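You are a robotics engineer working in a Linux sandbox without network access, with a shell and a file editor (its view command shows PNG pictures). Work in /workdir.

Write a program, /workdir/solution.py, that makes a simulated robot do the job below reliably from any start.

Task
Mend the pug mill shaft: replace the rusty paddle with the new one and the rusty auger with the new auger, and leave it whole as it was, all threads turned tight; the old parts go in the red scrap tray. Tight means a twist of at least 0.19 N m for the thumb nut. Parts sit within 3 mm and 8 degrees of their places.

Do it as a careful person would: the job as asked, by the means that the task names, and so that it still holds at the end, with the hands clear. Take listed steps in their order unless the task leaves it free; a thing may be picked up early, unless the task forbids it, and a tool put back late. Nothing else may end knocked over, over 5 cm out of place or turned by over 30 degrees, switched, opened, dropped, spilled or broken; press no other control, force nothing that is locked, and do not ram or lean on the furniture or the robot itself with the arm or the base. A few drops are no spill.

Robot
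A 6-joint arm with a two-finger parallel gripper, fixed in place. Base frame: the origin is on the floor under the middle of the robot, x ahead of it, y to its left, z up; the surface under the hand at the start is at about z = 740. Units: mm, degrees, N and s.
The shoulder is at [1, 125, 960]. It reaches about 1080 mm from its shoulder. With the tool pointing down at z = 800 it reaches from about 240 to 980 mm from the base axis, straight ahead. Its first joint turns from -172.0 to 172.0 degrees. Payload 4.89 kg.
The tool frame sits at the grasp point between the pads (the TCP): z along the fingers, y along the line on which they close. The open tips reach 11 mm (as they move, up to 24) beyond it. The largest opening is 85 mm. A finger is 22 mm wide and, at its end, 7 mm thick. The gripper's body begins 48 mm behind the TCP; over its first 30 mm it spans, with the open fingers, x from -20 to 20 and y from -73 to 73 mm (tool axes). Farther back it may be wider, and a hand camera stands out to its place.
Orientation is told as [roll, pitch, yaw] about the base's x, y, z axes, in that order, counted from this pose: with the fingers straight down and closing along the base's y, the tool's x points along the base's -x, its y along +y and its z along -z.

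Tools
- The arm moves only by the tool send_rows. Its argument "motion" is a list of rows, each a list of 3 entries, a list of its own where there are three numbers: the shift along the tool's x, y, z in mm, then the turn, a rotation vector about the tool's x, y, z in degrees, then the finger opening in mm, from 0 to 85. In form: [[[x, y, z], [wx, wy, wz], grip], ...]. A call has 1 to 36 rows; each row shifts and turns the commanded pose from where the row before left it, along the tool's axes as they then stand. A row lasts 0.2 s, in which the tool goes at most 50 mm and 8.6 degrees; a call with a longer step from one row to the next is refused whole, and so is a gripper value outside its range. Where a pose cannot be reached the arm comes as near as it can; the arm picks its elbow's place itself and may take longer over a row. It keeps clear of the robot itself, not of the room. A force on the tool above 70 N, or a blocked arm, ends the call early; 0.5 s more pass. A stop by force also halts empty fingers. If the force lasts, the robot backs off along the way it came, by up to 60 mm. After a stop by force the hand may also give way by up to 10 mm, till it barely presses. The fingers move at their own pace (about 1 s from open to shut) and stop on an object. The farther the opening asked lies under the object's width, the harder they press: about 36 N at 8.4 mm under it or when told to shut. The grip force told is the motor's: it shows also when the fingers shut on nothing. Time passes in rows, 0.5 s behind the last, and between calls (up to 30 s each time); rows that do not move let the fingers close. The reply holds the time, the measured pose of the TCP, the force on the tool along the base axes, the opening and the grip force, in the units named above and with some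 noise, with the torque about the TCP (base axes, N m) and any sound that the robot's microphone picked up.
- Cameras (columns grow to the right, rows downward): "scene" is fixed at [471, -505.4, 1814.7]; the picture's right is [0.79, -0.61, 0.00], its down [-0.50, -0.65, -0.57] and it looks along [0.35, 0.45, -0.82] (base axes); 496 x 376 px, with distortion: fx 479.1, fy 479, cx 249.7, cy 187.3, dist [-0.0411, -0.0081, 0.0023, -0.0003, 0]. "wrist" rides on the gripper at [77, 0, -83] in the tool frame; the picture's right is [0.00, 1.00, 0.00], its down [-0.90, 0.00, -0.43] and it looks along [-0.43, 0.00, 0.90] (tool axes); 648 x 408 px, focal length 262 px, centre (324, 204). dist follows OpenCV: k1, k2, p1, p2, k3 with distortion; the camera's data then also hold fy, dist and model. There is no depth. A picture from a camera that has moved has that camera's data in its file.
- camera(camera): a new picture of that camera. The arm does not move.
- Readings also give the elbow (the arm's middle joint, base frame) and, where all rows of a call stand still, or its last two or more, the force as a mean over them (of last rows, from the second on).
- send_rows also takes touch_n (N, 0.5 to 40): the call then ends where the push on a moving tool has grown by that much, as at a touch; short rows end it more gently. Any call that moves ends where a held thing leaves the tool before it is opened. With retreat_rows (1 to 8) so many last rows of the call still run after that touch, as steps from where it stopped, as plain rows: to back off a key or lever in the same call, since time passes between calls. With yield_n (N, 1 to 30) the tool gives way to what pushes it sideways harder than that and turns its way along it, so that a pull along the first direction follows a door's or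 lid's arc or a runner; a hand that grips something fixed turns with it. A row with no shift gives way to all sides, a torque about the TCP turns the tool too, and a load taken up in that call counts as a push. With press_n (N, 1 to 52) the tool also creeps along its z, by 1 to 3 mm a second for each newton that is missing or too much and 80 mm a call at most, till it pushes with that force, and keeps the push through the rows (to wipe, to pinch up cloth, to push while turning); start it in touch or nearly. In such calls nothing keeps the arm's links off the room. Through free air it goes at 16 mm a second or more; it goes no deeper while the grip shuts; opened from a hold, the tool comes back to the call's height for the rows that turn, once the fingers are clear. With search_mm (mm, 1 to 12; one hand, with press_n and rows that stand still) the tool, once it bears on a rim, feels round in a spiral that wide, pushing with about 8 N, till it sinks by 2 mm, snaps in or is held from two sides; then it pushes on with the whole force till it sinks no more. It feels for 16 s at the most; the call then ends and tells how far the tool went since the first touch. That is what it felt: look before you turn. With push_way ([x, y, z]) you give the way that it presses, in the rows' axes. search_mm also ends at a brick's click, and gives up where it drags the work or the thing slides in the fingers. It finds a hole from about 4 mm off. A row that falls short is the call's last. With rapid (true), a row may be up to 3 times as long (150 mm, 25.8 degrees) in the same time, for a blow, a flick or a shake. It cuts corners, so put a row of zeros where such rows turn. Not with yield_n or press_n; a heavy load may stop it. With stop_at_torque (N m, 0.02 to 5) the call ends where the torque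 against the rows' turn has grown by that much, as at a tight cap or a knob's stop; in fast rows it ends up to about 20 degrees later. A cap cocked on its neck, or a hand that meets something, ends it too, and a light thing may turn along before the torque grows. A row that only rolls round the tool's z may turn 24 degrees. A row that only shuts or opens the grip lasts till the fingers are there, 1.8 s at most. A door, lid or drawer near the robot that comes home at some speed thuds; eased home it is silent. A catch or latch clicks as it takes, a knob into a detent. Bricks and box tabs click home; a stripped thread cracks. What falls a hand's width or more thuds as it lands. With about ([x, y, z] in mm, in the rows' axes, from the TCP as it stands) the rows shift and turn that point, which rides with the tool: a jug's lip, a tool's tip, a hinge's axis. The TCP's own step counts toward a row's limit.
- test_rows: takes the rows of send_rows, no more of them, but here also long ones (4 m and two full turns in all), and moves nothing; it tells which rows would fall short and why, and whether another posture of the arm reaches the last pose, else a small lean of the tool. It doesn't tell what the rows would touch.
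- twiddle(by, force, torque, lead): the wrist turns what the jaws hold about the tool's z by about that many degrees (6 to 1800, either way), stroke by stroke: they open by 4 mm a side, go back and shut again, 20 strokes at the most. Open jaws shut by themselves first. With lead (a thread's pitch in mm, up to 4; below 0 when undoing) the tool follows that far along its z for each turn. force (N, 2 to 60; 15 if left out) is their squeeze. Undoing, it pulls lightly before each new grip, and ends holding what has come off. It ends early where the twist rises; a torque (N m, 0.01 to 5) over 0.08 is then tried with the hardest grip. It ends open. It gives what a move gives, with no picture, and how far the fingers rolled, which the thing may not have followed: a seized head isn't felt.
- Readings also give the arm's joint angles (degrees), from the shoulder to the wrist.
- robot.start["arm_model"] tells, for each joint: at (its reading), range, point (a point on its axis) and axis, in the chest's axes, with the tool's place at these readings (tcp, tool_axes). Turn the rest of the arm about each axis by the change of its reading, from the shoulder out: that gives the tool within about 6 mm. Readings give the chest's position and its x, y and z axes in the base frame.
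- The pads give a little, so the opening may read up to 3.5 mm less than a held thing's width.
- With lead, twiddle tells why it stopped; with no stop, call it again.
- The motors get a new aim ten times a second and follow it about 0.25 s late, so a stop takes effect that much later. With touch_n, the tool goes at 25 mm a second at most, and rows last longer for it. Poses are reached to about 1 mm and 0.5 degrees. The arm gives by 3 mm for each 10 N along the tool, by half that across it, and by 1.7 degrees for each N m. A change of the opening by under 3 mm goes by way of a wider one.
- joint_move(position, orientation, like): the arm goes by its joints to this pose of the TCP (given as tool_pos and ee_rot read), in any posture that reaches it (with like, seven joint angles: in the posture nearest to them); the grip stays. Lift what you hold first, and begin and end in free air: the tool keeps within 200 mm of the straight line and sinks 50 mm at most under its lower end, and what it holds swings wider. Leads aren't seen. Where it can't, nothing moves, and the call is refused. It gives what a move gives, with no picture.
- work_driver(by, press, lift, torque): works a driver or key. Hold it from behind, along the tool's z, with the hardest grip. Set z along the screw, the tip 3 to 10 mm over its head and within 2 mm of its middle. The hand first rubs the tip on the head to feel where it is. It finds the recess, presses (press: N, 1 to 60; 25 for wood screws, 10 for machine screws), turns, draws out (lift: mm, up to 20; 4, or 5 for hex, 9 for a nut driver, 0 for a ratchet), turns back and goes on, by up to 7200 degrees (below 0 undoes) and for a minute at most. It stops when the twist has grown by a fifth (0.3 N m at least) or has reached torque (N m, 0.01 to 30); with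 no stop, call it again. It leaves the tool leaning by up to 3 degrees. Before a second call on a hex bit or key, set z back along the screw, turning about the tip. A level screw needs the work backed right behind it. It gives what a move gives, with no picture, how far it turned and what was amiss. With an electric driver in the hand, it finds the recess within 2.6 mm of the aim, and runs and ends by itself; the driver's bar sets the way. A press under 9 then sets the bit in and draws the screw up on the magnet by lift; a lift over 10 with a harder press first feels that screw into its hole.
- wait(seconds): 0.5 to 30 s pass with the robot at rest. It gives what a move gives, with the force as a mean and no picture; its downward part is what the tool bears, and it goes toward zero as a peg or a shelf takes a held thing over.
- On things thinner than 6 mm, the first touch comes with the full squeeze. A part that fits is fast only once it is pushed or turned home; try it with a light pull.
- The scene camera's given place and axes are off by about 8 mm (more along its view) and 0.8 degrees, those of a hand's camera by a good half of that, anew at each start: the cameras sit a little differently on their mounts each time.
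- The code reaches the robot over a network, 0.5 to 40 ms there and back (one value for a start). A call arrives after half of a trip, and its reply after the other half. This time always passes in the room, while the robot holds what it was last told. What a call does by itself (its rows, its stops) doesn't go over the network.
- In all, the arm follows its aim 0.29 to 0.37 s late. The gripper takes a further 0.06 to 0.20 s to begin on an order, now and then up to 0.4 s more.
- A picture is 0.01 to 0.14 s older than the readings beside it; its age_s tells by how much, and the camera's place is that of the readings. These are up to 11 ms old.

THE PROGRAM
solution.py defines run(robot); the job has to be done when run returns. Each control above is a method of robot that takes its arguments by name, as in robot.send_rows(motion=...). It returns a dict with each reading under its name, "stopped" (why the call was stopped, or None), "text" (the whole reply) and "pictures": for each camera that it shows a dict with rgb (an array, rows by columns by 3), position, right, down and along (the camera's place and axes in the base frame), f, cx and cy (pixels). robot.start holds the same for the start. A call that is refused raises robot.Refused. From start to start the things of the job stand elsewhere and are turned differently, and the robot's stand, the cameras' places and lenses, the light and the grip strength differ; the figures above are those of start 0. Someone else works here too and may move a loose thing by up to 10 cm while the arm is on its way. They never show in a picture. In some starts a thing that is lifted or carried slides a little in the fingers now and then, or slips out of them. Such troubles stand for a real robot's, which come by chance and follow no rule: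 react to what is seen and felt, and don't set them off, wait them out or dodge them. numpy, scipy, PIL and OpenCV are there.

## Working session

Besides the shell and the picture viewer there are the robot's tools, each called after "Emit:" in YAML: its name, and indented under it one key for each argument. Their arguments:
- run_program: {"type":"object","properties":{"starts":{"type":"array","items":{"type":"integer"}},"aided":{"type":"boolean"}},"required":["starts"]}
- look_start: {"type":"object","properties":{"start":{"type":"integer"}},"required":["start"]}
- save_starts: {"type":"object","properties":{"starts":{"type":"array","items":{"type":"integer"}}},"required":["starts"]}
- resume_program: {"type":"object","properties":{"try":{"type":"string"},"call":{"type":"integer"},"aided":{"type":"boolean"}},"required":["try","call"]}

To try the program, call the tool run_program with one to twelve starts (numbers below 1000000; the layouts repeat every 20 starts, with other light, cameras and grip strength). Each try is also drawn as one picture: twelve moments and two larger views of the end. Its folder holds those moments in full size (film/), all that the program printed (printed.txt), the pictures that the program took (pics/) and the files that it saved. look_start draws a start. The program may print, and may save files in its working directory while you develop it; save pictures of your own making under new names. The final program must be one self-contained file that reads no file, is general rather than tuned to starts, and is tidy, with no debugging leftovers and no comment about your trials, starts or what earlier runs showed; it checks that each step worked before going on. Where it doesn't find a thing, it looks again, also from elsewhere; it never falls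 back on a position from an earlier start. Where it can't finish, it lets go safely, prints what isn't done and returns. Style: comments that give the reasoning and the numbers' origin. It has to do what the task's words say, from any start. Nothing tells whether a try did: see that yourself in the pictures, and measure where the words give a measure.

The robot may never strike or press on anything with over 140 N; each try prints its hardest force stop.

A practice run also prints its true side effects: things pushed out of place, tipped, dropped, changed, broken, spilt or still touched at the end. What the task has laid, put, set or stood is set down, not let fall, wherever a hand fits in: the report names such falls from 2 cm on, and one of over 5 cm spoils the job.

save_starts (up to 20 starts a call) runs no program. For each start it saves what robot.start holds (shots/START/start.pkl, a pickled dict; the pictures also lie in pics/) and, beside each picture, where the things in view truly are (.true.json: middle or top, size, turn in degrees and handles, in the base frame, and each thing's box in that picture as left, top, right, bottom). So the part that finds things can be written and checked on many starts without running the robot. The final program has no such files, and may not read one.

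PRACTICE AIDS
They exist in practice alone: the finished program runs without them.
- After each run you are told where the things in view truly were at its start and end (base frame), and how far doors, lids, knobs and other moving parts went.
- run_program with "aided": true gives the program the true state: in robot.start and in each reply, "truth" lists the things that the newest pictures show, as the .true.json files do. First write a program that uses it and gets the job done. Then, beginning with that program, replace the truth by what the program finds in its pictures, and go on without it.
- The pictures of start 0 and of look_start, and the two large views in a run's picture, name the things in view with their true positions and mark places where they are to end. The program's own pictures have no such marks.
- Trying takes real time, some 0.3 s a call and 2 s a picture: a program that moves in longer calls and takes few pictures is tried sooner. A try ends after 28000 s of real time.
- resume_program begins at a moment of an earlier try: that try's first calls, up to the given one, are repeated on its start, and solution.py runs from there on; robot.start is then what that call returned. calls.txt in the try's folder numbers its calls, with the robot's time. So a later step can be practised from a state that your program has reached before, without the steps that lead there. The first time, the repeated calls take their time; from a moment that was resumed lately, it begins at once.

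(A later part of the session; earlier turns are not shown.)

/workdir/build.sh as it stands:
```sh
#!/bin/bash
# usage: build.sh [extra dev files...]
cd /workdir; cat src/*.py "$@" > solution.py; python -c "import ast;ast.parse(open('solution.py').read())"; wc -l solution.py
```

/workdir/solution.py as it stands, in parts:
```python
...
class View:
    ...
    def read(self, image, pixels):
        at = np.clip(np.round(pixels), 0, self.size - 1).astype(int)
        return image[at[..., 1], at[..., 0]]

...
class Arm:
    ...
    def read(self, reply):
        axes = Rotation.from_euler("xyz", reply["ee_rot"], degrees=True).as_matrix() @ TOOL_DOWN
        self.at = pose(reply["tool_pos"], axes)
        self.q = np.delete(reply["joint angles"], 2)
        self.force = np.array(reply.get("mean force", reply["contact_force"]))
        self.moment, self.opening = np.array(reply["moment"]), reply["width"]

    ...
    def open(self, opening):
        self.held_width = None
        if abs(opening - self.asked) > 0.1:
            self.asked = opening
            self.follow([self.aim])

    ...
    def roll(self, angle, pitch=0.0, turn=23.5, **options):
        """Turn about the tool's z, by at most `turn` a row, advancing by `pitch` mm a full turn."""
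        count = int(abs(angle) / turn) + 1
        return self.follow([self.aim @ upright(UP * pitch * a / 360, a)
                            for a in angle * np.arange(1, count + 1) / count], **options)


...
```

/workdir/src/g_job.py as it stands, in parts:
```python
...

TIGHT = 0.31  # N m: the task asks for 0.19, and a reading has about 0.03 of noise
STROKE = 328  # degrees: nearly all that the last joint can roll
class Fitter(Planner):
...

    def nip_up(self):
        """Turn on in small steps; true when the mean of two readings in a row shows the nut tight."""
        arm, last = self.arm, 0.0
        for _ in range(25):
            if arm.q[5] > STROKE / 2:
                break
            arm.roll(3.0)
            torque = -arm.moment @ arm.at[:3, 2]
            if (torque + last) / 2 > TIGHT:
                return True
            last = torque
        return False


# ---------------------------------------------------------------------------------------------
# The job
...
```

Emit:
run_program:
  starts: [306,326,346,303,311,313,315,316]
  aided: true

```text
start 306: the program ran to its end; ended at 612 s after 353 calls; force stops 0; side effects: none; picture: runs/030_start306/film.png
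truly, at the start (base frame, mm): paddle middle [700.0, 450.0, 794.0], turned -90.0 degrees; paddle middle [700.0, 450.0, 822.0], turned 0.0 degrees; paddle middle [773.0, 270.0, 754.0], turned -130.0 degrees; paddle middle [700.0, 450.0, 878.0], turned 0.0 degrees; auger middle [931.0, 478.0, 767.0], turned -176.0 degrees; thumb nut middle [700.0, 450.0, 955.0], turned -90.0 degrees; rusty paddle middle [700.0, 450.0, 850.0], turned -90.0 degrees; rusty auger middle [700.0, 450.0, 919.0], turned -90.0 degrees; red scrap tray top [700.0, 760.0, 744.0], turned -90.0 degrees
truly, at the end (base frame, mm): paddle middle [700.0, 450.0, 794.0], turned -90.0 degrees; paddle middle [700.0, 450.0, 822.0], turned 0.0 degrees; paddle middle [700.0, 450.0, 850.0], turned -90.0 degrees; paddle middle [701.0, 449.0, 878.0], turned 0.0 degrees; auger middle [700.0, 450.0, 919.0], turned 90.0 degrees; thumb nut middle [700.0, 450.0, 955.0], turned -109.0 degrees; rusty paddle middle [695.0, 804.0, 758.0], turned -165.0 degrees; rusty auger middle [731.0, 727.0, 771.0], turned -180.0 degrees; red scrap tray top [700.0, 760.0, 744.0], turned -90.0 degrees; scrap tray middle [700.0, 760.0, 755.0], turned -90.0 degrees
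Setback: the good paddle slipped out of the fingers.
PROBE on: 0.08/0 0.10/0 0.06/0 0.09/0 0.17/0 0.18/0 0.29/0 0.43/0
PROBE off: -0.31/0 -0.04/2 -0.03/3 0.00/5 -0.02/6 -0.01/8 -0.03/9 -0.02/11 -0.04/12 -0.28/13
The shaft is mended, and the old parts are in the scrap tray.
end t 611.9 calls 353 pics 57 cpu 42

start 326: the program ran to its end; ended at 635 s after 363 calls; force stops 0; side effects: none; picture: runs/030_start326/film.png
truly, at the start (base frame, mm): paddle middle [700.0, 450.0, 794.0], turned -90.0 degrees; paddle middle [700.0, 450.0, 822.0], turned 0.0 degrees; paddle middle [773.0, 271.0, 754.0], turned -130.0 degrees; paddle middle [700.0, 450.0, 878.0], turned 0.0 degrees; auger middle [931.0, 478.0, 767.0], turned -176.0 degrees; thumb nut middle [700.0, 450.0, 955.0], turned -90.0 degrees; rusty paddle middle [700.0, 450.0, 850.0], turned -90.0 degrees; rusty auger middle [700.0, 450.0, 919.0], turned -90.0 degrees; red scrap tray top [700.0, 760.0, 744.0], turned -90.0 degrees
truly, at the end (base frame, mm): paddle middle [700.0, 450.0, 794.0], turned -90.0 degrees; paddle middle [700.0, 450.0, 822.0], turned 0.0 degrees; paddle middle [700.0, 450.0, 850.0], turned -91.0 degrees; paddle middle [700.0, 450.0, 878.0], turned -4.0 degrees; auger middle [700.0, 450.0, 919.0], turned 92.0 degrees; thumb nut middle [700.0, 450.0, 955.0], turned -107.0 degrees; rusty paddle middle [685.0, 812.0, 758.0], turned -165.0 degrees; rusty auger middle [729.0, 725.0, 771.0], turned 180.0 degrees; red scrap tray top [700.0, 760.0, 744.0], turned -90.0 degrees; scrap tray middle [700.0, 760.0, 755.0], turned -90.0 degrees
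PROBE on: 0.24/0 0.33/0 0.32/-1 0.35/-2 0.37/-2
PROBE off: -0.04/-2 -0.01/-2 -0.27/-2 -0.35/-1 -0.32/0 -0.31/2 -0.35/3 -0.29/4 -0.30/6 -0.27/7
The shaft is mended, and the old parts are in the scrap tray.
end t 635.4 calls 363 pics 53 cpu 30

start 346: the program ran to its end; ended at 637 s after 358 calls; force stops 0; side effects: none; picture: runs/030_start346/film.png
truly, at the start (base frame, mm): paddle middle [700.0, 450.0, 794.0], turned -90.0 degrees; paddle middle [700.0, 450.0, 822.0], turned 0.0 degrees; paddle middle [773.0, 271.0, 754.0], turned -130.0 degrees; paddle middle [700.0, 450.0, 878.0], turned 0.0 degrees; auger middle [931.0, 478.0, 767.0], turned -176.0 degrees; thumb nut middle [700.0, 450.0, 955.0], turned -90.0 degrees; rusty paddle middle [700.0, 450.0, 850.0], turned -90.0 degrees; rusty auger middle [700.0, 450.0, 919.0], turned -90.0 degrees; red scrap tray top [700.0, 760.0, 744.0], turned -90.0 degrees
truly, at the end (base frame, mm): paddle middle [700.0, 450.0, 794.0], turned -90.0 degrees; paddle middle [700.0, 450.0, 822.0], turned 0.0 degrees; paddle middle [700.0, 450.0, 850.0], turned -90.0 degrees; paddle middle [700.0, 450.0, 878.0], turned 0.0 degrees; auger middle [700.0, 450.0, 919.0], turned 89.0 degrees; thumb nut middle [700.0, 450.0, 955.0], turned -105.0 degrees; rusty paddle middle [685.0, 808.0, 758.0], turned -165.0 degrees; rusty auger middle [731.0, 724.0, 771.0], turned 179.0 degrees; red scrap tray top [700.0, 760.0, 744.0], turned -90.0 degrees; scrap tray middle [700.0, 760.0, 755.0], turned -90.0 degrees
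Setback: the rusty auger slipped out of the fingers.
PROBE on: 0.23/0 0.34/-1 0.69/-1
PROBE off: -0.09/-1 -0.21/-1 -0.32/0 -0.36/1 -0.35/3 -0.35/4 -0.32/6 -0.33/7 -0.27/9 -0.27/10
The shaft is mended, and the old parts are in the scrap tray.
end t 637.0 calls 358 pics 53 cpu 37

start 303: the program ran to its end; ended at 614 s after 360 calls; force stops 0; side effects: none; picture: runs/030_start303/film.png
truly, at the start (base frame, mm): paddle middle [389.0, 742.0, 794.0], turned -45.0 degrees; paddle middle [389.0, 742.0, 822.0], turned 45.0 degrees; paddle middle [582.0, 702.0, 754.0], turned -37.0 degrees; paddle middle [389.0, 742.0, 878.0], turned 45.0 degrees; auger middle [510.0, 628.0, 767.0], turned 132.0 degrees; thumb nut middle [389.0, 742.0, 955.0], turned -45.0 degrees; rusty paddle middle [389.0, 742.0, 850.0], turned -45.0 degrees; rusty auger middle [389.0, 742.0, 919.0], turned -45.0 degrees; red scrap tray top [170.0, 962.0, 744.0], turned -45.0 degrees
truly, at the end (base frame, mm): paddle middle [389.0, 742.0, 794.0], turned -45.0 degrees; paddle middle [389.0, 742.0, 822.0], turned 45.0 degrees; paddle middle [389.0, 743.0, 850.0], turned -45.0 degrees; paddle middle [389.0, 743.0, 878.0], turned 45.0 degrees; auger middle [389.0, 743.0, 919.0], turned 135.0 degrees; thumb nut middle [389.0, 742.0, 955.0], turned 70.0 degrees; rusty paddle middle [136.0, 997.0, 758.0], turned -120.0 degrees; rusty auger middle [216.0, 960.0, 771.0], turned 75.0 degrees; red scrap tray top [170.0, 962.0, 744.0], turned -45.0 degrees; leaflet middle [754.0, 783.0, 873.0], turned -36.0 degrees; scrap tray middle [170.0, 962.0, 755.0], turned -45.0 degrees
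Setback: the thumb nut slipped out of the fingers.
PROBE on: 0.23/0 0.25/0 0.21/0 0.20/0 0.10/0 0.14/0 0.08/0 0.10/0 0.10/0 0.25/0
PROBE off: -0.33/1 -0.34/2 -0.34/4 -0.27/5 -0.29/7 -0.26/8 -0.24/10 -0.23/11 -0.20/13 -0.16/14
The shaft is mended, and the old parts are in the scrap tray.
end t 614.2 calls 360 pics 59 cpu 33

start 311: the program ran to its end; ended at 586 s after 325 calls; force stops 0; side effects: none; picture: runs/030_start311/film.png
truly, at the start (base frame, mm): paddle middle [350.0, -700.0, 794.0], turned -180.0 degrees; paddle middle [350.0, -700.0, 822.0], turned -90.0 degrees; paddle middle [170.0, -525.0, 754.0], turned -162.0 degrees; paddle middle [350.0, -700.0, 878.0], turned -90.0 degrees; auger middle [35.0, -800.0, 767.0], turned 35.0 degrees; thumb nut middle [350.0, -700.0, 955.0], turned -180.0 degrees; rusty paddle middle [350.0, -700.0, 850.0], turned -180.0 degrees; rusty auger middle [350.0, -700.0, 919.0], turned -180.0 degrees; red scrap tray top [660.0, -700.0, 744.0], turned -180.0 degrees; leaflet middle [101.0, -1016.0, 873.0], turned 171.0 degrees
truly, at the end (base frame, mm): paddle middle [350.0, -700.0, 794.0], turned -180.0 degrees; paddle middle [350.0, -700.0, 822.0], turned -90.0 degrees; paddle middle [350.0, -700.0, 850.0], turned 0.0 degrees; paddle middle [350.0, -700.0, 878.0], turned -90.0 degrees; auger middle [350.0, -700.0, 919.0], turned -180.0 degrees; thumb nut middle [350.0, -700.0, 955.0], turned -177.0 degrees; rusty paddle middle [709.0, -699.0, 758.0], turned 105.0 degrees; rusty auger middle [627.0, -732.0, 771.0], turned 120.0 degrees; red scrap tray top [660.0, -700.0, 744.0], turned -180.0 degrees; scrap tray middle [660.0, -700.0, 755.0], turned -180.0 degrees
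PROBE on: 0.26/0 0.36/0
PROBE off: -0.23/0 -0.27/2 -0.25/3 -0.26/5 -0.22/6 -0.23/7 -0.22/9 -0.19/11 -0.17/12 -0.16/14
The shaft is mended, and the old parts are in the scrap tray.
end t 586.0 calls 325 pics 49 cpu 29

start 313: the program ran to its end; ended at 651 s after 368 calls; force stops 0; side effects: none; picture: runs/030_start313/film.png
truly, at the start (base frame, mm): paddle middle [650.0, 400.0, 794.0], turned -90.0 degrees; paddle middle [650.0, 400.0, 822.0], turned 0.0 degrees; paddle middle [608.0, 183.0, 754.0], turned -22.0 degrees; paddle middle [650.0, 400.0, 878.0], turned 0.0 degrees; auger middle [777.0, 243.0, 767.0], turned -85.0 degrees; thumb nut middle [650.0, 400.0, 955.0], turned -90.0 degrees; rusty paddle middle [650.0, 400.0, 850.0], turned -90.0 degrees; rusty auger middle [650.0, 400.0, 919.0], turned -90.0 degrees; red scrap tray top [650.0, 710.0, 744.0], turned -90.0 degrees
truly, at the end (base frame, mm): paddle middle [650.0, 400.0, 794.0], turned -90.0 degrees; paddle middle [650.0, 400.0, 822.0], turned 0.0 degrees; paddle middle [650.0, 400.0, 850.0], turned 89.0 degrees; paddle middle [650.0, 400.0, 878.0], turned -2.0 degrees; auger middle [650.0, 400.0, 919.0], turned -90.0 degrees; thumb nut middle [650.0, 400.0, 955.0], turned -110.0 degrees; rusty paddle middle [638.0, 661.0, 758.0], turned 165.0 degrees; scrap tray middle [650.0, 710.0, 755.0], turned -90.0 degrees
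PROBE on: 0.33/0 0.35/0 0.34/-1 0.33/-2 0.35/-3 0.34/-3 0.37/-4
PROBE off: -0.10/-4 -0.03/-4 -0.04/-4 -0.25/-4 -0.31/-3 -0.35/-2 -0.35/0 -0.30/1 -0.29/3 -0.28/4
The shaft is mended, and the old parts are in the scrap tray.
end t 650.7 calls 368 pics 56 cpu 32

start 315: the program ran to its end; ended at 853 s after 491 calls; force stops 0; side effects: none; picture: runs/030_start315/film.png
truly, at the start (base frame, mm): paddle middle [813.0, 318.0, 794.0], turned -45.0 degrees; paddle middle [813.0, 318.0, 822.0], turned 45.0 degrees; paddle middle [872.0, 19.0, 754.0], turned -42.0 degrees; paddle middle [813.0, 318.0, 878.0], turned 45.0 degrees; auger middle [759.0, 123.0, 767.0], turned -175.0 degrees; thumb nut middle [813.0, 318.0, 955.0], turned -45.0 degrees; rusty paddle middle [813.0, 318.0, 850.0], turned -45.0 degrees; rusty auger middle [813.0, 318.0, 919.0], turned -45.0 degrees; red scrap tray top [594.0, 538.0, 744.0], turned -45.0 degrees
truly, at the end (base frame, mm): paddle middle [813.0, 318.0, 794.0], turned -45.0 degrees; paddle middle [813.0, 318.0, 822.0], turned 45.0 degrees; paddle middle [813.0, 319.0, 850.0], turned -45.0 degrees; paddle middle [814.0, 318.0, 878.0], turned 45.0 degrees; auger middle [813.0, 319.0, 919.0], turned 134.0 degrees; thumb nut middle [813.0, 318.0, 955.0], turned 138.0 degrees; rusty paddle middle [557.0, 573.0, 758.0], turned 60.0 degrees; rusty auger middle [638.0, 536.0, 771.0], turned 45.0 degrees; red scrap tray top [594.0, 538.0, 744.0], turned -45.0 degrees; scrap tray middle [594.0, 538.0, 755.0], turned -45.0 degrees
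Setback: the new paddle has moved.
Setback: the thumb nut slipped out of the fingers.
PROBE on: 0.25/0 0.32/-1 0.34/-2 0.36/-2 0.33/-3 0.31/-3 0.25/-3 0.23/-3 0.25/-3 0.24/-3
PROBE off: -0.38/-2 -0.36/-1 -0.37/1 -0.35/2 -0.32/4 -0.31/5 -0.24/7 -0.21/9 -0.22/10 -0.19/12
The shaft is mended, and the old parts are in the scrap tray.
end t 852.6 calls 491 pics 81 cpu 55

start 316: the program ran to its end; ended at 612 s after 334 calls; force stops 0; side effects: none; picture: runs/030_start316/film.png
truly, at the start (base frame, mm): paddle middle [495.0, 636.0, 794.0], turned -45.0 degrees; paddle middle [495.0, 636.0, 822.0], turned 45.0 degrees; paddle middle [355.0, 481.0, 754.0], turned 158.0 degrees; paddle middle [495.0, 636.0, 878.0], turned 45.0 degrees; auger middle [560.0, 330.0, 767.0], turned -23.0 degrees; thumb nut middle [495.0, 636.0, 955.0], turned -45.0 degrees; rusty paddle middle [495.0, 636.0, 850.0], turned -45.0 degrees; rusty auger middle [495.0, 636.0, 919.0], turned -45.0 degrees; red scrap tray top [276.0, 856.0, 744.0], turned -45.0 degrees
truly, at the end (base frame, mm): paddle middle [495.0, 636.0, 794.0], turned -45.0 degrees; paddle middle [495.0, 636.0, 822.0], turned 45.0 degrees; paddle middle [494.0, 636.0, 850.0], turned -45.0 degrees; paddle middle [496.0, 636.0, 878.0], turned 44.0 degrees; auger middle [495.0, 636.0, 919.0], turned 135.0 degrees; thumb nut middle [495.0, 636.0, 955.0], turned -27.0 degrees; rusty paddle middle [241.0, 890.0, 758.0], turned -120.0 degrees; rusty auger middle [322.0, 853.0, 771.0], turned -105.0 degrees; red scrap tray top [276.0, 856.0, 744.0], turned -45.0 degrees; scrap tray middle [276.0, 856.0, 755.0], turned -45.0 degrees; leaflet middle [886.0, 627.0, 873.0], turned -61.0 degrees
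PROBE on: -0.02/0 0.13/0 0.19/0 0.26/0 0.36/-1
PROBE off: -0.37/0 -0.35/1 -0.34/3 -0.30/4 -0.26/6 -0.25/7 -0.23/9 -0.20/10 -0.19/12 -0.21/13
The shaft is mended, and the old parts are in the scrap tray.
end t 612.3 calls 334 pics 52 cpu 30
```

```bash
cd /workdir; grep -v '^    #' runs/030_start326/log.txt | grep -E "sits_right cpu|slide_home cpu|in hand" | cut -c1-190 | tail -16; echo; grep -v '^    #' runs/030_start315/log.txt | grep -E "SETBACK|locate cpu|choose cpu|reach cpu|\] put|sits_right cpu|nut_on cpu|nip_up cpu|seek_on_shaft cpu|MOVED" | cut -c1-170 | tail -52
```

```text
  -> in hand slid [ 0.2 -0.2 -0.4] [ 0.   0.1 -0.2] new paddle: [700.4 449.8 994.8] yaw 90.1 tilt 0.4  ERR [ 0.4 -0.2  0.8] yaw 0.1 truetilt 0
  -> slide_home cpu 0.0 True off [-0.1 -0.4  0.3]
  -> sits_right cpu 0.0 True new paddle score 0.74 off [ 0.  0. -0.] [ 0.1 -0.3 -0.5]
  -> in hand slid [-0.6 -0.  -0.1] [-0.   0.1 -0.2] good paddle: [700.5 450.  993.6] yaw -179.6 tilt 0.3  ERR [ 0.5 -0.   1.6] yaw 0.4 truetilt 0
  -> in hand slid [3.1 0.3 3.7] [2.  0.4 2.6] good paddle: [701.3 450.  878.9] yaw 176.8 tilt 0.2  ERR [1.3 0.  0.9] yaw 0.8 truetilt 0
  -> slide_home cpu 1.0 True off [1.1 0.3 0.1]
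  -> sits_right cpu 0.0 True good paddle score 0.66 off [0.  0.  0.4] [-0.1 -0.  -3.6]
  -> in hand slid [ 0.   0.1 -1. ] [ 0.2 -0.1  0.6] new auger: [ 700.1  451.  1009.2] yaw -90.7 tilt 0.2  ERR [-0.9 -0.   1.2] yaw -0.7 truetilt 0
  -> slide_home cpu 0.0 True off [-0.4 -0.2  0.8]
  -> sits_right cpu 0.0 True new auger score 0.74 off [ 0.2 -0.3  0.1] [ 0.1 -0.   2.1]
  -> in hand slid [-0.8 -0.4  0.1] [-0.   0.  -0.1] thumb nut: [698.7 448.8 990.6] yaw 60.3 tilt 0.1  ERR [ 1.7 -0.2  0.6] yaw 0.0 truetilt 0
  -> sits_right cpu 0.0 True thumb nut score 0.79 off [-0.1  0.   1.3] [-0.2 -0.3 -0.1]
  -> sits_right cpu 0.0 True new paddle score 0.71 off [-0.2  0.  -0.7] [ 0.3 -0.  -0.5]
  -> sits_right cpu 0.0 True good paddle score 0.72 off [-0.   0.  -0.4] [-0.1 -0.1 -3.8]
  -> sits_right cpu 0.0 True new auger score 0.65 off [-0.5 -0.4 -0.4] [-0.4  0.5  1.6]
  -> sits_right cpu 0.0 True thumb nut score 0.71 off [ 0.1 -0.   0.4] [ 0.3  0.1 -0. ]

  -> locate cpu 0.3 good paddle: [588.6  51.3 754.7] yaw -175.9 tilt 0.1  ERR [ 0.6 -0.7  0.7] yaw -0.9 truetilt 0
  -> choose cpu 0.0 grip lean 42 goal [813.3 318.2 864.7] yaw -135 tilt 0
  -> reach cpu 0.1 good paddle: [588.6  51.4 754.7] yaw -175.7 tilt 0.0  ERR [ 0.6 -0.6  0.7] yaw -0.7 truetilt 0 lean 42
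[390s #193] put shaft_places
  -> choose cpu 0.0 grip lean 42 goal [813.3 318.2 864.7] yaw -135 tilt 0
  -> sits_right cpu 0.0 True good paddle score 0.52 off [ 0.1  0.4 -0.1] [ 0.2 -0.4 -0. ]
  -> locate cpu 0.3 new auger: [758.8 123.3 767.6] yaw 4.8 tilt 0.0  ERR [-0.2  0.3  0.6] yaw -0.2 truetilt 0
  -> choose cpu 0.0 grip lean 0 goal [813.3 318.2 892.7] yaw -45 tilt 0
  -> reach cpu 0.1 new auger: [758.7 123.2 767.4] yaw 5.0 tilt 0.1  ERR [-0.3  0.2  0.4] yaw -0.0 truetilt 0 lean 0
[440s #226] put shaft_places
  -> choose cpu 0.0 grip lean 0 goal [813.3 318.2 892.7] yaw -45 tilt 0
  -> sits_right cpu 0.0 True new auger score 0.78 off [-0.3  0.1 -0.6] [ 0.1 -0.  -1. ]
  -> locate cpu 0.4 thumb nut: [597.2 238.8 749.2] yaw 54.1 tilt 0.0  ERR [ 0.2 -0.2  1.2] yaw 0.0 truetilt 0
  -> choose cpu 1.5 grip lean 0 goal [813.3 318.2 947.2] yaw 75 tilt 0
  -> reach cpu 0.1 thumb nut: [596.9 238.8 749.5] yaw 54.1 tilt 0.0  ERR [-0.1 -0.2  1.5] yaw 0.0 truetilt 0 lean 0
[485s #255] put shaft_places
  -> choose cpu 0.0 grip lean 0 goal [813.3 318.2 947.2] yaw 75 tilt 0
!!! [489s #256] SETBACK it left the fingers
  -> seek_on_shaft cpu 1.1 False
  -> locate cpu 4.9 thumb nut: [706.6 242.  749.2] yaw -149.8 tilt 180.0  ERR [0.6 0.  1.2] yaw -0.0 truetilt 180
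  -> choose cpu 0.3 grip lean 120 goal [553.2 277.1 756.8] yaw 131 tilt 75
  -> reach cpu 0.2 thumb nut: [706.4 241.6 748. ] yaw -149.8 tilt 180.0  ERR [ 0.4 -0.4 -0. ] yaw -0.0 truetilt 180 lean 60
[537s #283] put righting_places
  -> choose cpu 0.0 grip lean 120 goal [553.3 277.2 757.4] yaw 133 tilt 80
  -> choose cpu 0.0 grip lean 119 goal [553.4 277.2 757.4] yaw 132 tilt 80
  -> locate cpu 2.1 thumb nut: [545.7 266.1 758.3] yaw -22.1 tilt 90.7  ERR [0.7 0.1 1.3] yaw 0.0 truetilt 90
  -> choose cpu 0.2 grip lean 45 goal [547.4 271.3 740.7] yaw -150 tilt 0
  -> reach cpu 0.1 thumb nut: [546.  266.3 757.5] yaw -22.1 tilt 90.7  ERR [1.  0.3 0.5] yaw 0.0 truetilt 90 lean 45
[586s #311] put righting_places
  -> choose cpu 0.0 grip lean 45 goal [547.4 271.3 740.7] yaw -150 tilt 0
  -> locate cpu 2.4 thumb nut: [545.7 270.  749.7] yaw 178.8 tilt 0.0  ERR [-0.3  0.   1.7] yaw -0.0 truetilt 0
  -> choose cpu 0.2 grip lean 0 goal [597.2 239.5 740.7] yaw 180 tilt 0
  -> reach cpu 0.1 thumb nut: [545.4 269.9 749.9] yaw 178.8 tilt 0.0  ERR [-0.6 -0.1  1.9] yaw -0.0 truetilt 0 lean 0
[630s #338] put righting_places
  -> choose cpu 0.0 grip lean 1 goal [597.2 239.5 740.7] yaw 180 tilt 0
  -> locate cpu 2.2 thumb nut: [597.5 239.8 749.2] yaw -2.4 tilt 0.0  ERR [ 0.5 -0.2  1.2] yaw 0.0 truetilt 0
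  -> choose cpu 1.4 grip lean 0 goal [813.3 318.2 947.2] yaw 15 tilt 0
  -> reach cpu 0.1 thumb nut: [597.1 239.7 749.5] yaw -2.4 tilt 0.0  ERR [ 0.1 -0.3  1.5] yaw 0.0 truetilt 0 lean 0
[667s #361] put shaft_places
  -> choose cpu 0.1 grip lean 0 goal [813.3 318.2 947.2] yaw 15 tilt 0
  -> slip_nut_on cpu 0.0 True off [3.3 2.8 7.3]
  -> sits_right cpu 0.0 True thumb nut score 0.74 off [ 0.  -0.2  0.5] [ 0.1 -0.3  0. ]
  -> reach cpu 0.1 thumb nut: [813.3 318.2 963.2] yaw 177.5 tilt 0.0  ERR [0.3 0.2 0.2] yaw -0.0 truetilt 0 lean 0
  -> nip_up cpu 0.0 True
  -> sits_right cpu 0.0 True new paddle score 0.65 off [-0.  -0.2 -0.1] [ 0.3  0.4 -0.1]
  -> sits_right cpu 0.0 True good paddle score 0.62 off [-0.1  0.1 -0.3] [ 0.1 -0.2  0.3]
  -> sits_right cpu 0.0 True new auger score 0.56 off [ 0.3  0.1 -0.6] [-0.  -0.1 -0.3]
  -> sits_right cpu 0.0 True thumb nut score 0.62 off [-0.  0. -0.] [ 0.1  0.1 -0. ]
  -> locate cpu 1.1 scrap tray: [593.8 539.5 745.1] yaw 135.0 tilt 0.4  ERR [-0.2  1.5  1.1] yaw -0.0 truetilt None
  -> locate cpu 0.5 rusty auger: [638.6 535.8 771.9] yaw -135.5 tilt 0.2  ERR [ 0.6 -0.2  0.9] yaw -0.5 truetilt 0
  -> locate cpu 0.5 rusty paddle: [557.3 572.4 759.1] yaw -120.2 tilt 0.3  ERR [ 0.3 -0.6  1.1] yaw -0.2 truetilt 0
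  -> reach cpu 0.0 thumb nut: [813.3 318.2 955.7] yaw 95.5 tilt 0.0  ERR [0.3 0.2 0.7] yaw -0.0 truetilt 0 lean 0
```

```bash
cd /workdir; grep -h -- '-> slip_nut_on' runs/0{15,26,28,30}_*/log.txt | cut -c25- | tr '\n' ';'; echo; for r in 030_start315 030_start326 030_start311; do echo == $r; m=$(grep -n '] slip_nut_on' runs/$r/log.txt | tail -1 | cut -d: -f1); sed -n "$((m-1)),$((m+11))p" runs/$r/log.txt | cut -c1-330; done
```

```text
 True off [-0.1  0.2  7. ]; True off [1.  0.4 7.4]; True off [0.9 0.5 7.5]; True off [ 0.  -0.1  8.5]; True off [0.5 0.9 7.4]; True off [0.4 0.  7.8]; True off [0.1 0.6 7.5]; True off [0.7 0.1 8.1]; True off [ 1.  -0.   7.3]; True off [-0.4 -0.3  7.9]; True off [0.2 0.1 8. ]; False off [ 1.  -0.2 13.5]; True off [0.4 0.  7.8]; True off [0.6 0.4 8.2]; True off [0.4 0.  8.1]; True off [0.9 0.  7.7]; True off [-0.6  0.3  7.9]; True off [0.3 0.2 7.9]; True off [ 0.3 -0.5  7.8]; True off [ 0.8 -0.   7.9]; True off [ 0.4 -1.3  7.6]; True off [ 0.2 -0.   7.8]; True off [1.4 2.  6.7]; True off [0.3 0.1 7.9]; True off [ 0.3 -0.3  8.1]; True off [ 1.  -0.3  8.2]; True off [3.3 2.8 7.3]; True off [0.2 0.5 7.3]; True off [0.9 0.3 7.4]; True off [1.2 0.4 7.5];
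== 030_start315
  -> in hand slid [-1.1 -0.4  0.6] [ 0.1  0.8 -0. ] thumb nut: [814.6 319.5 987.7] yaw 14.7 tilt 1.2  ERR [ 1.6  0.5 -0.3] yaw -0.0 truetilt 1
[672s #364] slip_nut_on 
    #365 t674.1 rows3 {'touch_n': 6} [812.7, 317.9, 996.0] [0.1, -0.9, 35.0] F [0.9, 0.6, -1.0] M [0.0, 0.01, 0.03] w 36.2 43.0 q6 -21.7  
    #366 t675.0 rows1  [812.8, 318.1, 995.1] [-0.3, -0.7, 35.5] F [0.4, 0.2, -1.4] M [0.0, -0.02, -0.01] w 36.2 43.0 q6 -22.0  
    #367 t675.9 rows1  [812.2, 316.8, 994.8] [0.3, -0.9, 34.9] F [0.0, -0.2, -1.3] M [0.04, -0.02, -0.01] w 36.2 43.4 q6 -21.7  
    #368 t676.7 rows1  [812.3, 317.0, 995.8] [-0.3, -1.2, 35.4] F [0.4, 0.2, -0.6] M [0.0, 0.04, 0.03] w 36.2 42.9 q6 -22.1  
    #369 t678.6 rows12 {'touch_n': 4} [812.3, 317.5, 989.4] [-0.3, -1.3, 35.4] F [1.3, 2.5, -2.0] M [0.04, -0.02, 0.04] w 36.2 43.3 q6 -22.1 stopped in row 7: the force on the tool changed by as much as was asked; the commanded pose now lies ["stopped in row 7: the force on the tool changed by as much as was asked; the commanded
    #370 t689.3 rows5 {'press_n': 8, 'search_mm': 4, 'push_way': [0.02268733357278136, 0.0052346161431426836, 0.999728905098373]} [815.6, 320.3, 980.2] [-0.1, -0.5, 36.2] F [0.14, 1.14, 5.62] M [0.01, -0.02, 0.01] w 34.9 42.6 q6 -22.6 stopped in row 5: it sank and bears again, or is held from two sides; the commanded pose is now
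  -> slip_nut_on cpu 0.0 True off [3.3 2.8 7.3]
[689s #370] let_go
    #371 t690.3 rows1  [815.6, 320.3, 980.3] [-0.1, -0.5, 36.2] F [-0.12, 0.25, -0.11] M [0.02, 0.0, 0.04] w 44.1 0.1 q6 -22.6  
    #372 t691.6 rows3  [816.2, 320.3, 999.3] [-0.1, -0.5, 36.2] F [0.5, 0.0, -0.7] M [-0.02, 0.01, 0.03] w 44.1 0.1 q6 -22.6  
    #373 t692.9 rows3  [814.2, 321.0, 1050.4] [-0.1, -0.5, 36.2] F [0.2, -0.9, 1.0] M [0.0, 0.02, 0.03] w 44.1 0.0 q6 -22.5  
== 030_start326
  -> in hand slid [-0.8 -0.4  0.1] [-0.   0.  -0.1] thumb nut: [698.7 448.8 990.6] yaw 60.3 tilt 0.1  ERR [ 1.7 -0.2  0.6] yaw 0.0 truetilt 0
[456s #247] slip_nut_on 
    #248 t457.5 rows3 {'touch_n': 6} [697.8, 450.1, 997.7] [0.8, -0.3, 20.1] F [-0.3, -1.2, -0.9] M [-0.02, 0.01, 0.0] w 34.6 41.7 q6 5.0  
    #249 t458.4 rows1  [699.4, 448.6, 996.0] [0.9, -0.3, 20.1] F [0.4, -0.4, -1.3] M [0.0, -0.01, 0.02] w 34.6 41.0 q6 4.8  
    #250 t459.2 rows1  [700.2, 449.3, 995.4] [0.8, -0.3, 20.1] F [-0.4, 0.0, -1.1] M [-0.03, 0.0, 0.0] w 34.6 40.7 q6 4.9  
    #251 t460.1 rows1  [698.6, 449.4, 995.3] [0.8, -0.3, 19.6] F [-0.6, -0.1, -1.4] M [-0.01, 0.02, 0.0] w 34.6 40.7 q6 5.4  
    #252 t460.9 rows1  [699.5, 450.2, 995.6] [0.8, -0.3, 20.1] F [0.1, -0.9, -0.4] M [0.0, -0.01, -0.02] w 34.6 40.4 q6 4.9  
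    #253 t463.5 rows12 {'touch_n': 4} [700.0, 450.3, 985.2] [0.8, -0.3, 20.1] F [-0.1, 0.3, -0.7] M [-0.03, -0.01, 0.02] w 34.6 40.4 q6 4.9 stopped in row 10: the force on the tool changed by as much as was asked; the commanded pose now lie ["stopped in row 10: the force on the tool changed by as much as was asked; the commanded
    #254 t480.9 rows5 {'press_n': 8, 'search_mm': 4, 'push_way': [0.005235963831419579, -0.013961988949031801, 0.9998888175929077]} [700.2, 450.1, 980.5] [0.2, 0.3, 19.2] F [1.12, 0.1, 4.97] M [-0.1, 0.17, 0.03] w 34.6 40.6 q6 6.0  ['the tool went since the first touch: [0.2, 0.2, -0.3]']
  -> slip_nut_on cpu 0.0 True off [0.9 0.3 7.4]
[481s #254] let_go
    #255 t482.4 rows1  [700.2, 450.1, 980.5] [0.2, 0.3, 19.2] F [0.37, -0.41, 0.13] M [0.02, 0.02, -0.02] w 43.2 0.0 q6 6.0  
    #256 t483.7 rows3  [700.5, 450.2, 999.8] [0.4, -0.1, 19.7] F [-0.5, -0.5, 0.0] M [0.01, 0.01, -0.03] w 43.2 0.0 q6 5.4  
== 030_start311
  -> in hand slid [-0.4 -0.6  0.2] [0.1 0.1 0. ] thumb nut: [ 348.8 -702.3  988.6] yaw -30.3 tilt 0.4  ERR [-0.2 -0.3  0.6] yaw -0.0 truetilt 0
[439s #229] slip_nut_on 
    #230 t440.8 rows3 {'touch_n': 6} [349.8, -701.1, 994.9] [-0.1, 0.5, -70.2] F [0.1, 0.0, -0.9] M [-0.02, 0.01, -0.02] w 35.9 39.7 q6 -7.5  
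    #231 t441.6 rows1  [350.5, -699.9, 996.4] [-0.1, 0.0, -69.6] F [0.7, 0.1, -1.1] M [0.01, 0.01, 0.0] w 35.9 40.7 q6 -8.0  
    #232 t444.7 rows12 {'touch_n': 4} [350.5, -700.2, 981.4] [-0.1, 0.0, -69.6] F [0.3, -0.4, 0.4] M [0.01, 0.02, -0.01] w 35.9 40.0 q6 -8.0 stopped in row 12: the force on the tool changed by as much as was asked; the commanded pose now lie ["stopped in row 12: the force on the tool changed by as much as was asked; the commande
  -> slip_nut_on cpu 0.0 True off [ 0.3 -0.3  8.1]
[445s #232] let_go
    #233 t445.7 rows1  [350.0, -699.1, 981.4] [-0.1, 0.0, -69.6] F [0.12, -0.03, -0.04] M [0.0, 0.0, 0.03] w 43.6 0.0 q6 -8.0  
    #234 t446.9 rows3  [350.0, -699.1, 1001.3] [-0.1, -0.1, -69.6] F [-0.1, 0.8, 0.3] M [0.01, -0.01, 0.03] w 43.6 0.0 q6 -8.0  
    #235 t448.2 rows3  [350.1, -699.3, 1051.8] [-0.1, -0.1, -69.6] F [-0.5, -0.3, -0.1] M [0.03, 0.03, 0.0] w 43.6 0.0 q6 -8.1  
    #236 t449.0 rows1  [350.0, -699.3, 1051.6] [-0.1, 0.0, -69.6] F [0.0, -0.31, 0.08] M [-0.01, 0.01, 0.0] w 43.6 0.0 q6 -8.1  
    #237 picture wrist
[449s #237] sits_right  thumb nut
```

```bash
cd /workdir; python - <<'E'
p='src/g_job.py'; s=open(p).read()
a=s.index('    def nip_up(self):'); b=s.index('# -----',a)
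s=s[:a]+'''    def nip_up(self):
        """Turn on in small steps, three at least; true when the nut is tight.

        A single reading of the twist can be far off, so the second highest one counts."""
        arm, torques = self.arm, []
        while len(torques) < 25 and arm.q[5] < STROKE / 2:
            arm.roll(3.0)
            torques = sorted([*torques, -arm.moment @ arm.at[:3, 2]])
            if len(torques) >= 3 and torques[-2] > TIGHT:
                print(f"The thumb nut is tightened to {torques[-2]:.2f} N m.")
                return True
        return False


'''+s[b:]
old="TIGHT = 0.31  # N m: the task asks for 0.19, and a reading has about 0.03 of noise"
assert old in s
s=s.replace(old,"TIGHT = 0.28  # N m: the task's 0.19, and three times the noise of a reading")
open(p,'w').write(s)
E
./build.sh; python dev/lint.py; awk 'length>120' solution.py | wc -l; grep -c -E "truth|_pk|PROBE" solution.py
```

```text
2040 solution.py
never read: ['_']
undefined: set()
0
0
```

Emit:
run_program:
  starts: [410,411,412,413,414,415,416,417,418,419]

```text
start 410: the program ran to its end; ended at 685 s after 331 calls; force stops 0; side effects: none; picture: runs/031_start410/film.png
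truly, at the start (base frame, mm): paddle middle [601.0, -460.0, 794.0], turned -135.0 degrees; paddle middle [601.0, -460.0, 822.0], turned -45.0 degrees; paddle middle [352.0, -512.0, 754.0], turned 89.0 degrees; paddle middle [601.0, -460.0, 878.0], turned -45.0 degrees; auger middle [562.0, -674.0, 767.0], turned -57.0 degrees; thumb nut middle [601.0, -460.0, 955.0], turned -135.0 degrees; rusty paddle middle [601.0, -460.0, 850.0], turned -135.0 degrees; rusty auger middle [601.0, -460.0, 919.0], turned -135.0 degrees; red scrap tray top [820.0, -240.0, 744.0], turned -135.0 degrees
truly, at the end (base frame, mm): paddle middle [601.0, -460.0, 794.0], turned -135.0 degrees; paddle middle [601.0, -460.0, 822.0], turned -45.0 degrees; paddle middle [601.0, -459.0, 850.0], turned -135.0 degrees; paddle middle [601.0, -460.0, 878.0], turned -45.0 degrees; auger middle [600.0, -460.0, 919.0], turned 45.0 degrees; thumb nut middle [601.0, -460.0, 955.0], turned -180.0 degrees; rusty paddle middle [771.0, -264.0, 758.0], turned 120.0 degrees; rusty auger middle [864.0, -241.0, 771.0], turned -16.0 degrees; red scrap tray top [820.0, -240.0, 744.0], turned -135.0 degrees
Setback: the thumb nut slipped out of the fingers.
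Setback: the good paddle slipped out of the fingers.
The thumb nut is tightened to 0.34 N m.
The shaft is mended, and the old parts are in the scrap tray.

start 411: the program ran to its end; ended at 634 s after 331 calls; force stops 0; side effects: none; picture: runs/031_start411/film.png
truly, at the start (base frame, mm): paddle middle [350.0, -700.0, 794.0], turned -180.0 degrees; paddle middle [350.0, -700.0, 822.0], turned -90.0 degrees; paddle middle [170.0, -525.0, 754.0], turned -162.0 degrees; paddle middle [350.0, -700.0, 878.0], turned -90.0 degrees; auger middle [35.0, -800.0, 767.0], turned 35.0 degrees; thumb nut middle [350.0, -700.0, 955.0], turned -180.0 degrees; rusty paddle middle [350.0, -700.0, 850.0], turned -180.0 degrees; rusty auger middle [350.0, -700.0, 919.0], turned -180.0 degrees; red scrap tray top [660.0, -700.0, 744.0], turned -180.0 degrees
truly, at the end (base frame, mm): paddle middle [350.0, -700.0, 794.0], turned -180.0 degrees; paddle middle [350.0, -700.0, 822.0], turned -90.0 degrees; paddle middle [350.0, -700.0, 850.0], turned 180.0 degrees; paddle middle [350.0, -699.0, 878.0], turned -90.0 degrees; auger middle [351.0, -700.0, 919.0], turned -180.0 degrees; thumb nut middle [350.0, -700.0, 955.0], turned -176.0 degrees; rusty paddle middle [611.0, -687.0, 758.0], turned 75.0 degrees; rusty auger middle [689.0, -731.0, 771.0], turned 120.0 degrees; red scrap tray top [660.0, -700.0, 744.0], turned -180.0 degrees
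Setback: the new paddle has moved.
Setback: the thumb nut slipped out of the fingers.
The thumb nut is tightened to 0.36 N m.
The shaft is mended, and the old parts are in the scrap tray.

start 412: the program ran to its end; ended at 574 s after 309 calls; force stops 0; side effects: none; picture: runs/031_start412/film.png
truly, at the start (base frame, mm): paddle middle [742.0, 248.0, 794.0], turned -45.0 degrees; paddle middle [742.0, 248.0, 822.0], turned 45.0 degrees; paddle middle [702.0, 56.0, 754.0], turned -24.0 degrees; paddle middle [742.0, 248.0, 878.0], turned 45.0 degrees; auger middle [928.0, 215.0, 767.0], turned -35.0 degrees; thumb nut middle [742.0, 248.0, 955.0], turned -45.0 degrees; rusty paddle middle [742.0, 248.0, 850.0], turned -45.0 degrees; rusty auger middle [742.0, 248.0, 919.0], turned -45.0 degrees; red scrap tray top [523.0, 467.0, 744.0], turned -45.0 degrees
truly, at the end (base frame, mm): paddle middle [742.0, 248.0, 794.0], turned -45.0 degrees; paddle middle [742.0, 248.0, 822.0], turned 45.0 degrees; paddle middle [742.0, 247.0, 850.0], turned -45.0 degrees; paddle middle [742.0, 248.0, 878.0], turned 45.0 degrees; auger middle [742.0, 248.0, 919.0], turned -45.0 degrees; thumb nut middle [742.0, 248.0, 955.0], turned -33.0 degrees; rusty paddle middle [552.0, 428.0, 758.0], turned 30.0 degrees; rusty auger middle [525.0, 508.0, 771.0], turned 45.0 degrees; red scrap tray top [523.0, 467.0, 744.0], turned -45.0 degrees
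The thumb nut is tightened to 0.29 N m.
The shaft is mended, and the old parts are in the scrap tray.

start 413: the program ran to its end; ended at 559 s after 291 calls; force stops 0; side effects: none; picture: runs/031_start413/film.png
truly, at the start (base frame, mm): paddle middle [650.0, 400.0, 794.0], turned -90.0 degrees; paddle middle [650.0, 400.0, 822.0], turned 0.0 degrees; paddle middle [608.0, 183.0, 754.0], turned -22.0 degrees; paddle middle [650.0, 400.0, 878.0], turned 0.0 degrees; auger middle [777.0, 244.0, 767.0], turned -85.0 degrees; thumb nut middle [650.0, 400.0, 955.0], turned -90.0 degrees; rusty paddle middle [650.0, 400.0, 850.0], turned -90.0 degrees; rusty auger middle [650.0, 400.0, 919.0], turned -90.0 degrees; red scrap tray top [650.0, 710.0, 744.0], turned -90.0 degrees
truly, at the end (base frame, mm): paddle middle [650.0, 400.0, 794.0], turned -90.0 degrees; paddle middle [650.0, 400.0, 822.0], turned 0.0 degrees; paddle middle [650.0, 400.0, 850.0], turned 90.0 degrees; paddle middle [650.0, 400.0, 878.0], turned 0.0 degrees; auger middle [650.0, 400.0, 919.0], turned -90.0 degrees; thumb nut middle [650.0, 400.0, 955.0], turned -111.0 degrees; rusty paddle middle [642.0, 663.0, 758.0], turned 164.0 degrees; rusty auger middle [680.0, 740.0, 771.0], turned -120.0 degrees; red scrap tray top [650.0, 710.0, 744.0], turned -90.0 degrees
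The thumb nut is tightened to 0.30 N m.
The shaft is mended, and the old parts are in the scrap tray.

start 414: the program ran to its end; ended at 613 s after 318 calls; force stops 0; side effects: none; picture: runs/031_start414/film.png
truly, at the start (base frame, mm): paddle middle [350.0, 800.0, 794.0], turned 0.0 degrees; paddle middle [350.0, 800.0, 822.0], turned 90.0 degrees; paddle middle [622.0, 797.0, 754.0], turned -140.0 degrees; paddle middle [350.0, 800.0, 878.0], turned 90.0 degrees; auger middle [347.0, 640.0, 767.0], turned -107.0 degrees; thumb nut middle [350.0, 800.0, 955.0], turned 0.0 degrees; rusty paddle middle [350.0, 800.0, 850.0], turned 0.0 degrees; rusty auger middle [350.0, 800.0, 919.0], turned 0.0 degrees; red scrap tray top [40.0, 800.0, 744.0], turned 0.0 degrees
truly, at the end (base frame, mm): paddle middle [350.0, 800.0, 794.0], turned 0.0 degrees; paddle middle [350.0, 800.0, 822.0], turned 90.0 degrees; paddle middle [350.0, 800.0, 850.0], turned 180.0 degrees; paddle middle [350.0, 800.0, 878.0], turned 90.0 degrees; auger middle [351.0, 800.0, 919.0], turned 180.0 degrees; thumb nut middle [350.0, 800.0, 955.0], turned 5.0 degrees; rusty paddle middle [89.0, 793.0, 758.0], turned 75.0 degrees; rusty auger middle [9.0, 831.0, 771.0], turned -90.0 degrees; red scrap tray top [40.0, 800.0, 744.0], turned 0.0 degrees
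Setback: the rusty auger slipped out of the fingers.
The thumb nut is tightened to 0.31 N m.
The shaft is mended, and the old parts are in the scrap tray.

start 415: the program ran to its end; ended at 652 s after 356 calls; force stops 0; side effects: none; picture: runs/031_start415/film.png
truly, at the start (base frame, mm): paddle middle [813.0, 318.0, 794.0], turned -45.0 degrees; paddle middle [813.0, 318.0, 822.0], turned 45.0 degrees; paddle middle [872.0, 19.0, 754.0], turned -42.0 degrees; paddle middle [813.0, 318.0, 878.0], turned 45.0 degrees; auger middle [759.0, 123.0, 767.0], turned -175.0 degrees; thumb nut middle [813.0, 318.0, 955.0], turned -45.0 degrees; rusty paddle middle [813.0, 318.0, 850.0], turned -45.0 degrees; rusty auger middle [813.0, 318.0, 919.0], turned -45.0 degrees; red scrap tray top [594.0, 537.0, 744.0], turned -45.0 degrees
truly, at the end (base frame, mm): paddle middle [813.0, 318.0, 794.0], turned -45.0 degrees; paddle middle [813.0, 318.0, 822.0], turned 45.0 degrees; paddle middle [813.0, 319.0, 850.0], turned -45.0 degrees; paddle middle [813.0, 318.0, 878.0], turned 45.0 degrees; auger middle [813.0, 318.0, 919.0], turned 135.0 degrees; thumb nut middle [813.0, 318.0, 955.0], turned -30.0 degrees; rusty paddle middle [618.0, 494.0, 758.0], turned 30.0 degrees; rusty auger middle [594.0, 581.0, 771.0], turned 45.0 degrees; red scrap tray top [594.0, 537.0, 744.0], turned -45.0 degrees
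Setback: the new paddle doesn't go down to its place.
The thumb nut is tightened to 0.32 N m.
The shaft is mended, and the old parts are in the scrap tray.

start 416: the program ran to its end; ended at 565 s after 297 calls; force stops 0; side effects: none; picture: runs/031_start416/film.png
truly, at the start (base frame, mm): paddle middle [495.0, 636.0, 794.0], turned -45.0 degrees; paddle middle [495.0, 636.0, 822.0], turned 45.0 degrees; paddle middle [355.0, 481.0, 754.0], turned 158.0 degrees; paddle middle [495.0, 636.0, 878.0], turned 45.0 degrees; auger middle [560.0, 330.0, 767.0], turned -23.0 degrees; thumb nut middle [495.0, 636.0, 955.0], turned -45.0 degrees; rusty paddle middle [495.0, 636.0, 850.0], turned -45.0 degrees; rusty auger middle [495.0, 636.0, 919.0], turned -45.0 degrees; red scrap tray top [276.0, 856.0, 744.0], turned -45.0 degrees
truly, at the end (base frame, mm): paddle middle [495.0, 637.0, 794.0], turned -45.0 degrees; paddle middle [495.0, 637.0, 822.0], turned 45.0 degrees; paddle middle [495.0, 637.0, 850.0], turned -45.0 degrees; paddle middle [495.0, 637.0, 878.0], turned 45.0 degrees; auger middle [495.0, 636.0, 919.0], turned 135.0 degrees; thumb nut middle [495.0, 636.0, 955.0], turned -38.0 degrees; rusty paddle middle [240.0, 891.0, 758.0], turned -120.0 degrees; rusty auger middle [321.0, 853.0, 771.0], turned -106.0 degrees; red scrap tray top [276.0, 856.0, 744.0], turned -45.0 degrees
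The thumb nut is tightened to 0.31 N m.
The shaft is mended, and the old parts are in the scrap tray.

start 417: the program ran to its end; ended at 589 s after 310 calls; force stops 0; side effects: none; picture: runs/031_start417/film.png
truly, at the start (base frame, mm): paddle middle [459.0, 672.0, 794.0], turned -45.0 degrees; paddle middle [459.0, 672.0, 822.0], turned 45.0 degrees; paddle middle [439.0, 456.0, 754.0], turned 168.0 degrees; paddle middle [459.0, 672.0, 878.0], turned 45.0 degrees; auger middle [654.0, 574.0, 767.0], turned -17.0 degrees; thumb nut middle [459.0, 672.0, 955.0], turned -45.0 degrees; rusty paddle middle [459.0, 672.0, 850.0], turned -45.0 degrees; rusty auger middle [459.0, 672.0, 919.0], turned -45.0 degrees; red scrap tray top [240.0, 891.0, 744.0], turned -45.0 degrees
truly, at the end (base frame, mm): paddle middle [459.0, 672.0, 794.0], turned -45.0 degrees; paddle middle [459.0, 672.0, 822.0], turned 45.0 degrees; paddle middle [459.0, 672.0, 850.0], turned -44.0 degrees; paddle middle [459.0, 672.0, 878.0], turned 45.0 degrees; auger middle [459.0, 672.0, 919.0], turned 135.0 degrees; thumb nut middle [459.0, 672.0, 955.0], turned -32.0 degrees; rusty paddle middle [265.0, 848.0, 758.0], turned -150.0 degrees; rusty auger middle [242.0, 936.0, 771.0], turned -105.0 degrees; red scrap tray top [240.0, 891.0, 744.0], turned -45.0 degrees
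The thumb nut is tightened to 0.29 N m.
The shaft is mended, and the old parts are in the scrap tray.

start 418: the program ran to its end; ended at 777 s after 409 calls; force stops 0; side effects: none; picture: runs/031_start418/film.png
truly, at the start (base frame, mm): paddle middle [650.0, 200.0, 794.0], turned -90.0 degrees; paddle middle [650.0, 200.0, 822.0], turned 0.0 degrees; paddle middle [740.0, -121.0, 754.0], turned -150.0 degrees; paddle middle [650.0, 200.0, 878.0], turned 0.0 degrees; auger middle [734.0, 21.0, 767.0], turned -62.0 degrees; thumb nut middle [650.0, 200.0, 955.0], turned -90.0 degrees; rusty paddle middle [650.0, 200.0, 850.0], turned -90.0 degrees; rusty auger middle [650.0, 200.0, 919.0], turned -90.0 degrees; red scrap tray top [650.0, 510.0, 744.0], turned -90.0 degrees
truly, at the end (base frame, mm): paddle middle [650.0, 200.0, 794.0], turned -90.0 degrees; paddle middle [650.0, 200.0, 822.0], turned 0.0 degrees; paddle middle [650.0, 200.0, 850.0], turned -90.0 degrees; paddle middle [651.0, 199.0, 878.0], turned 0.0 degrees; auger middle [650.0, 199.0, 919.0], turned 90.0 degrees; thumb nut middle [650.0, 200.0, 955.0], turned -63.0 degrees; rusty paddle middle [650.0, 557.0, 758.0], turned -165.0 degrees; rusty auger middle [683.0, 476.0, 771.0], turned -150.0 degrees; red scrap tray top [650.0, 510.0, 744.0], turned -90.0 degrees
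Setback: the good paddle slipped out of the fingers.
Setback: the thumb nut slipped out of the fingers.
Setback: the thumb nut slipped out of the fingers.
The thumb nut is tightened to 0.29 N m.
The shaft is mended, and the old parts are in the scrap tray.

start 419: the program ran to its end; ended at 577 s after 309 calls; force stops 0; side effects: none; picture: runs/031_start419/film.png
truly, at the start (base frame, mm): paddle middle [650.0, 100.0, 794.0], turned -90.0 degrees; paddle middle [650.0, 100.0, 822.0], turned 0.0 degrees; paddle middle [868.0, 109.0, 754.0], turned 36.0 degrees; paddle middle [650.0, 100.0, 878.0], turned 0.0 degrees; auger middle [653.0, -110.0, 767.0], turned -171.0 degrees; thumb nut middle [650.0, 100.0, 955.0], turned -90.0 degrees; rusty paddle middle [650.0, 100.0, 850.0], turned -90.0 degrees; rusty auger middle [650.0, 100.0, 919.0], turned -90.0 degrees; red scrap tray top [650.0, 410.0, 744.0], turned -90.0 degrees
truly, at the end (base frame, mm): paddle middle [650.0, 100.0, 794.0], turned -90.0 degrees; paddle middle [650.0, 100.0, 822.0], turned 0.0 degrees; paddle middle [650.0, 100.0, 850.0], turned 90.0 degrees; paddle middle [650.0, 100.0, 878.0], turned 0.0 degrees; auger middle [650.0, 100.0, 919.0], turned -90.0 degrees; thumb nut middle [650.0, 100.0, 955.0], turned -114.0 degrees; rusty paddle middle [641.0, 362.0, 758.0], turned 165.0 degrees; rusty auger middle [681.0, 439.0, 771.0], turned -150.0 degrees; red scrap tray top [650.0, 410.0, 744.0], turned -90.0 degrees
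The thumb nut is tightened to 0.31 N m.
The shaft is mended, and the old parts are in the scrap tray.
```

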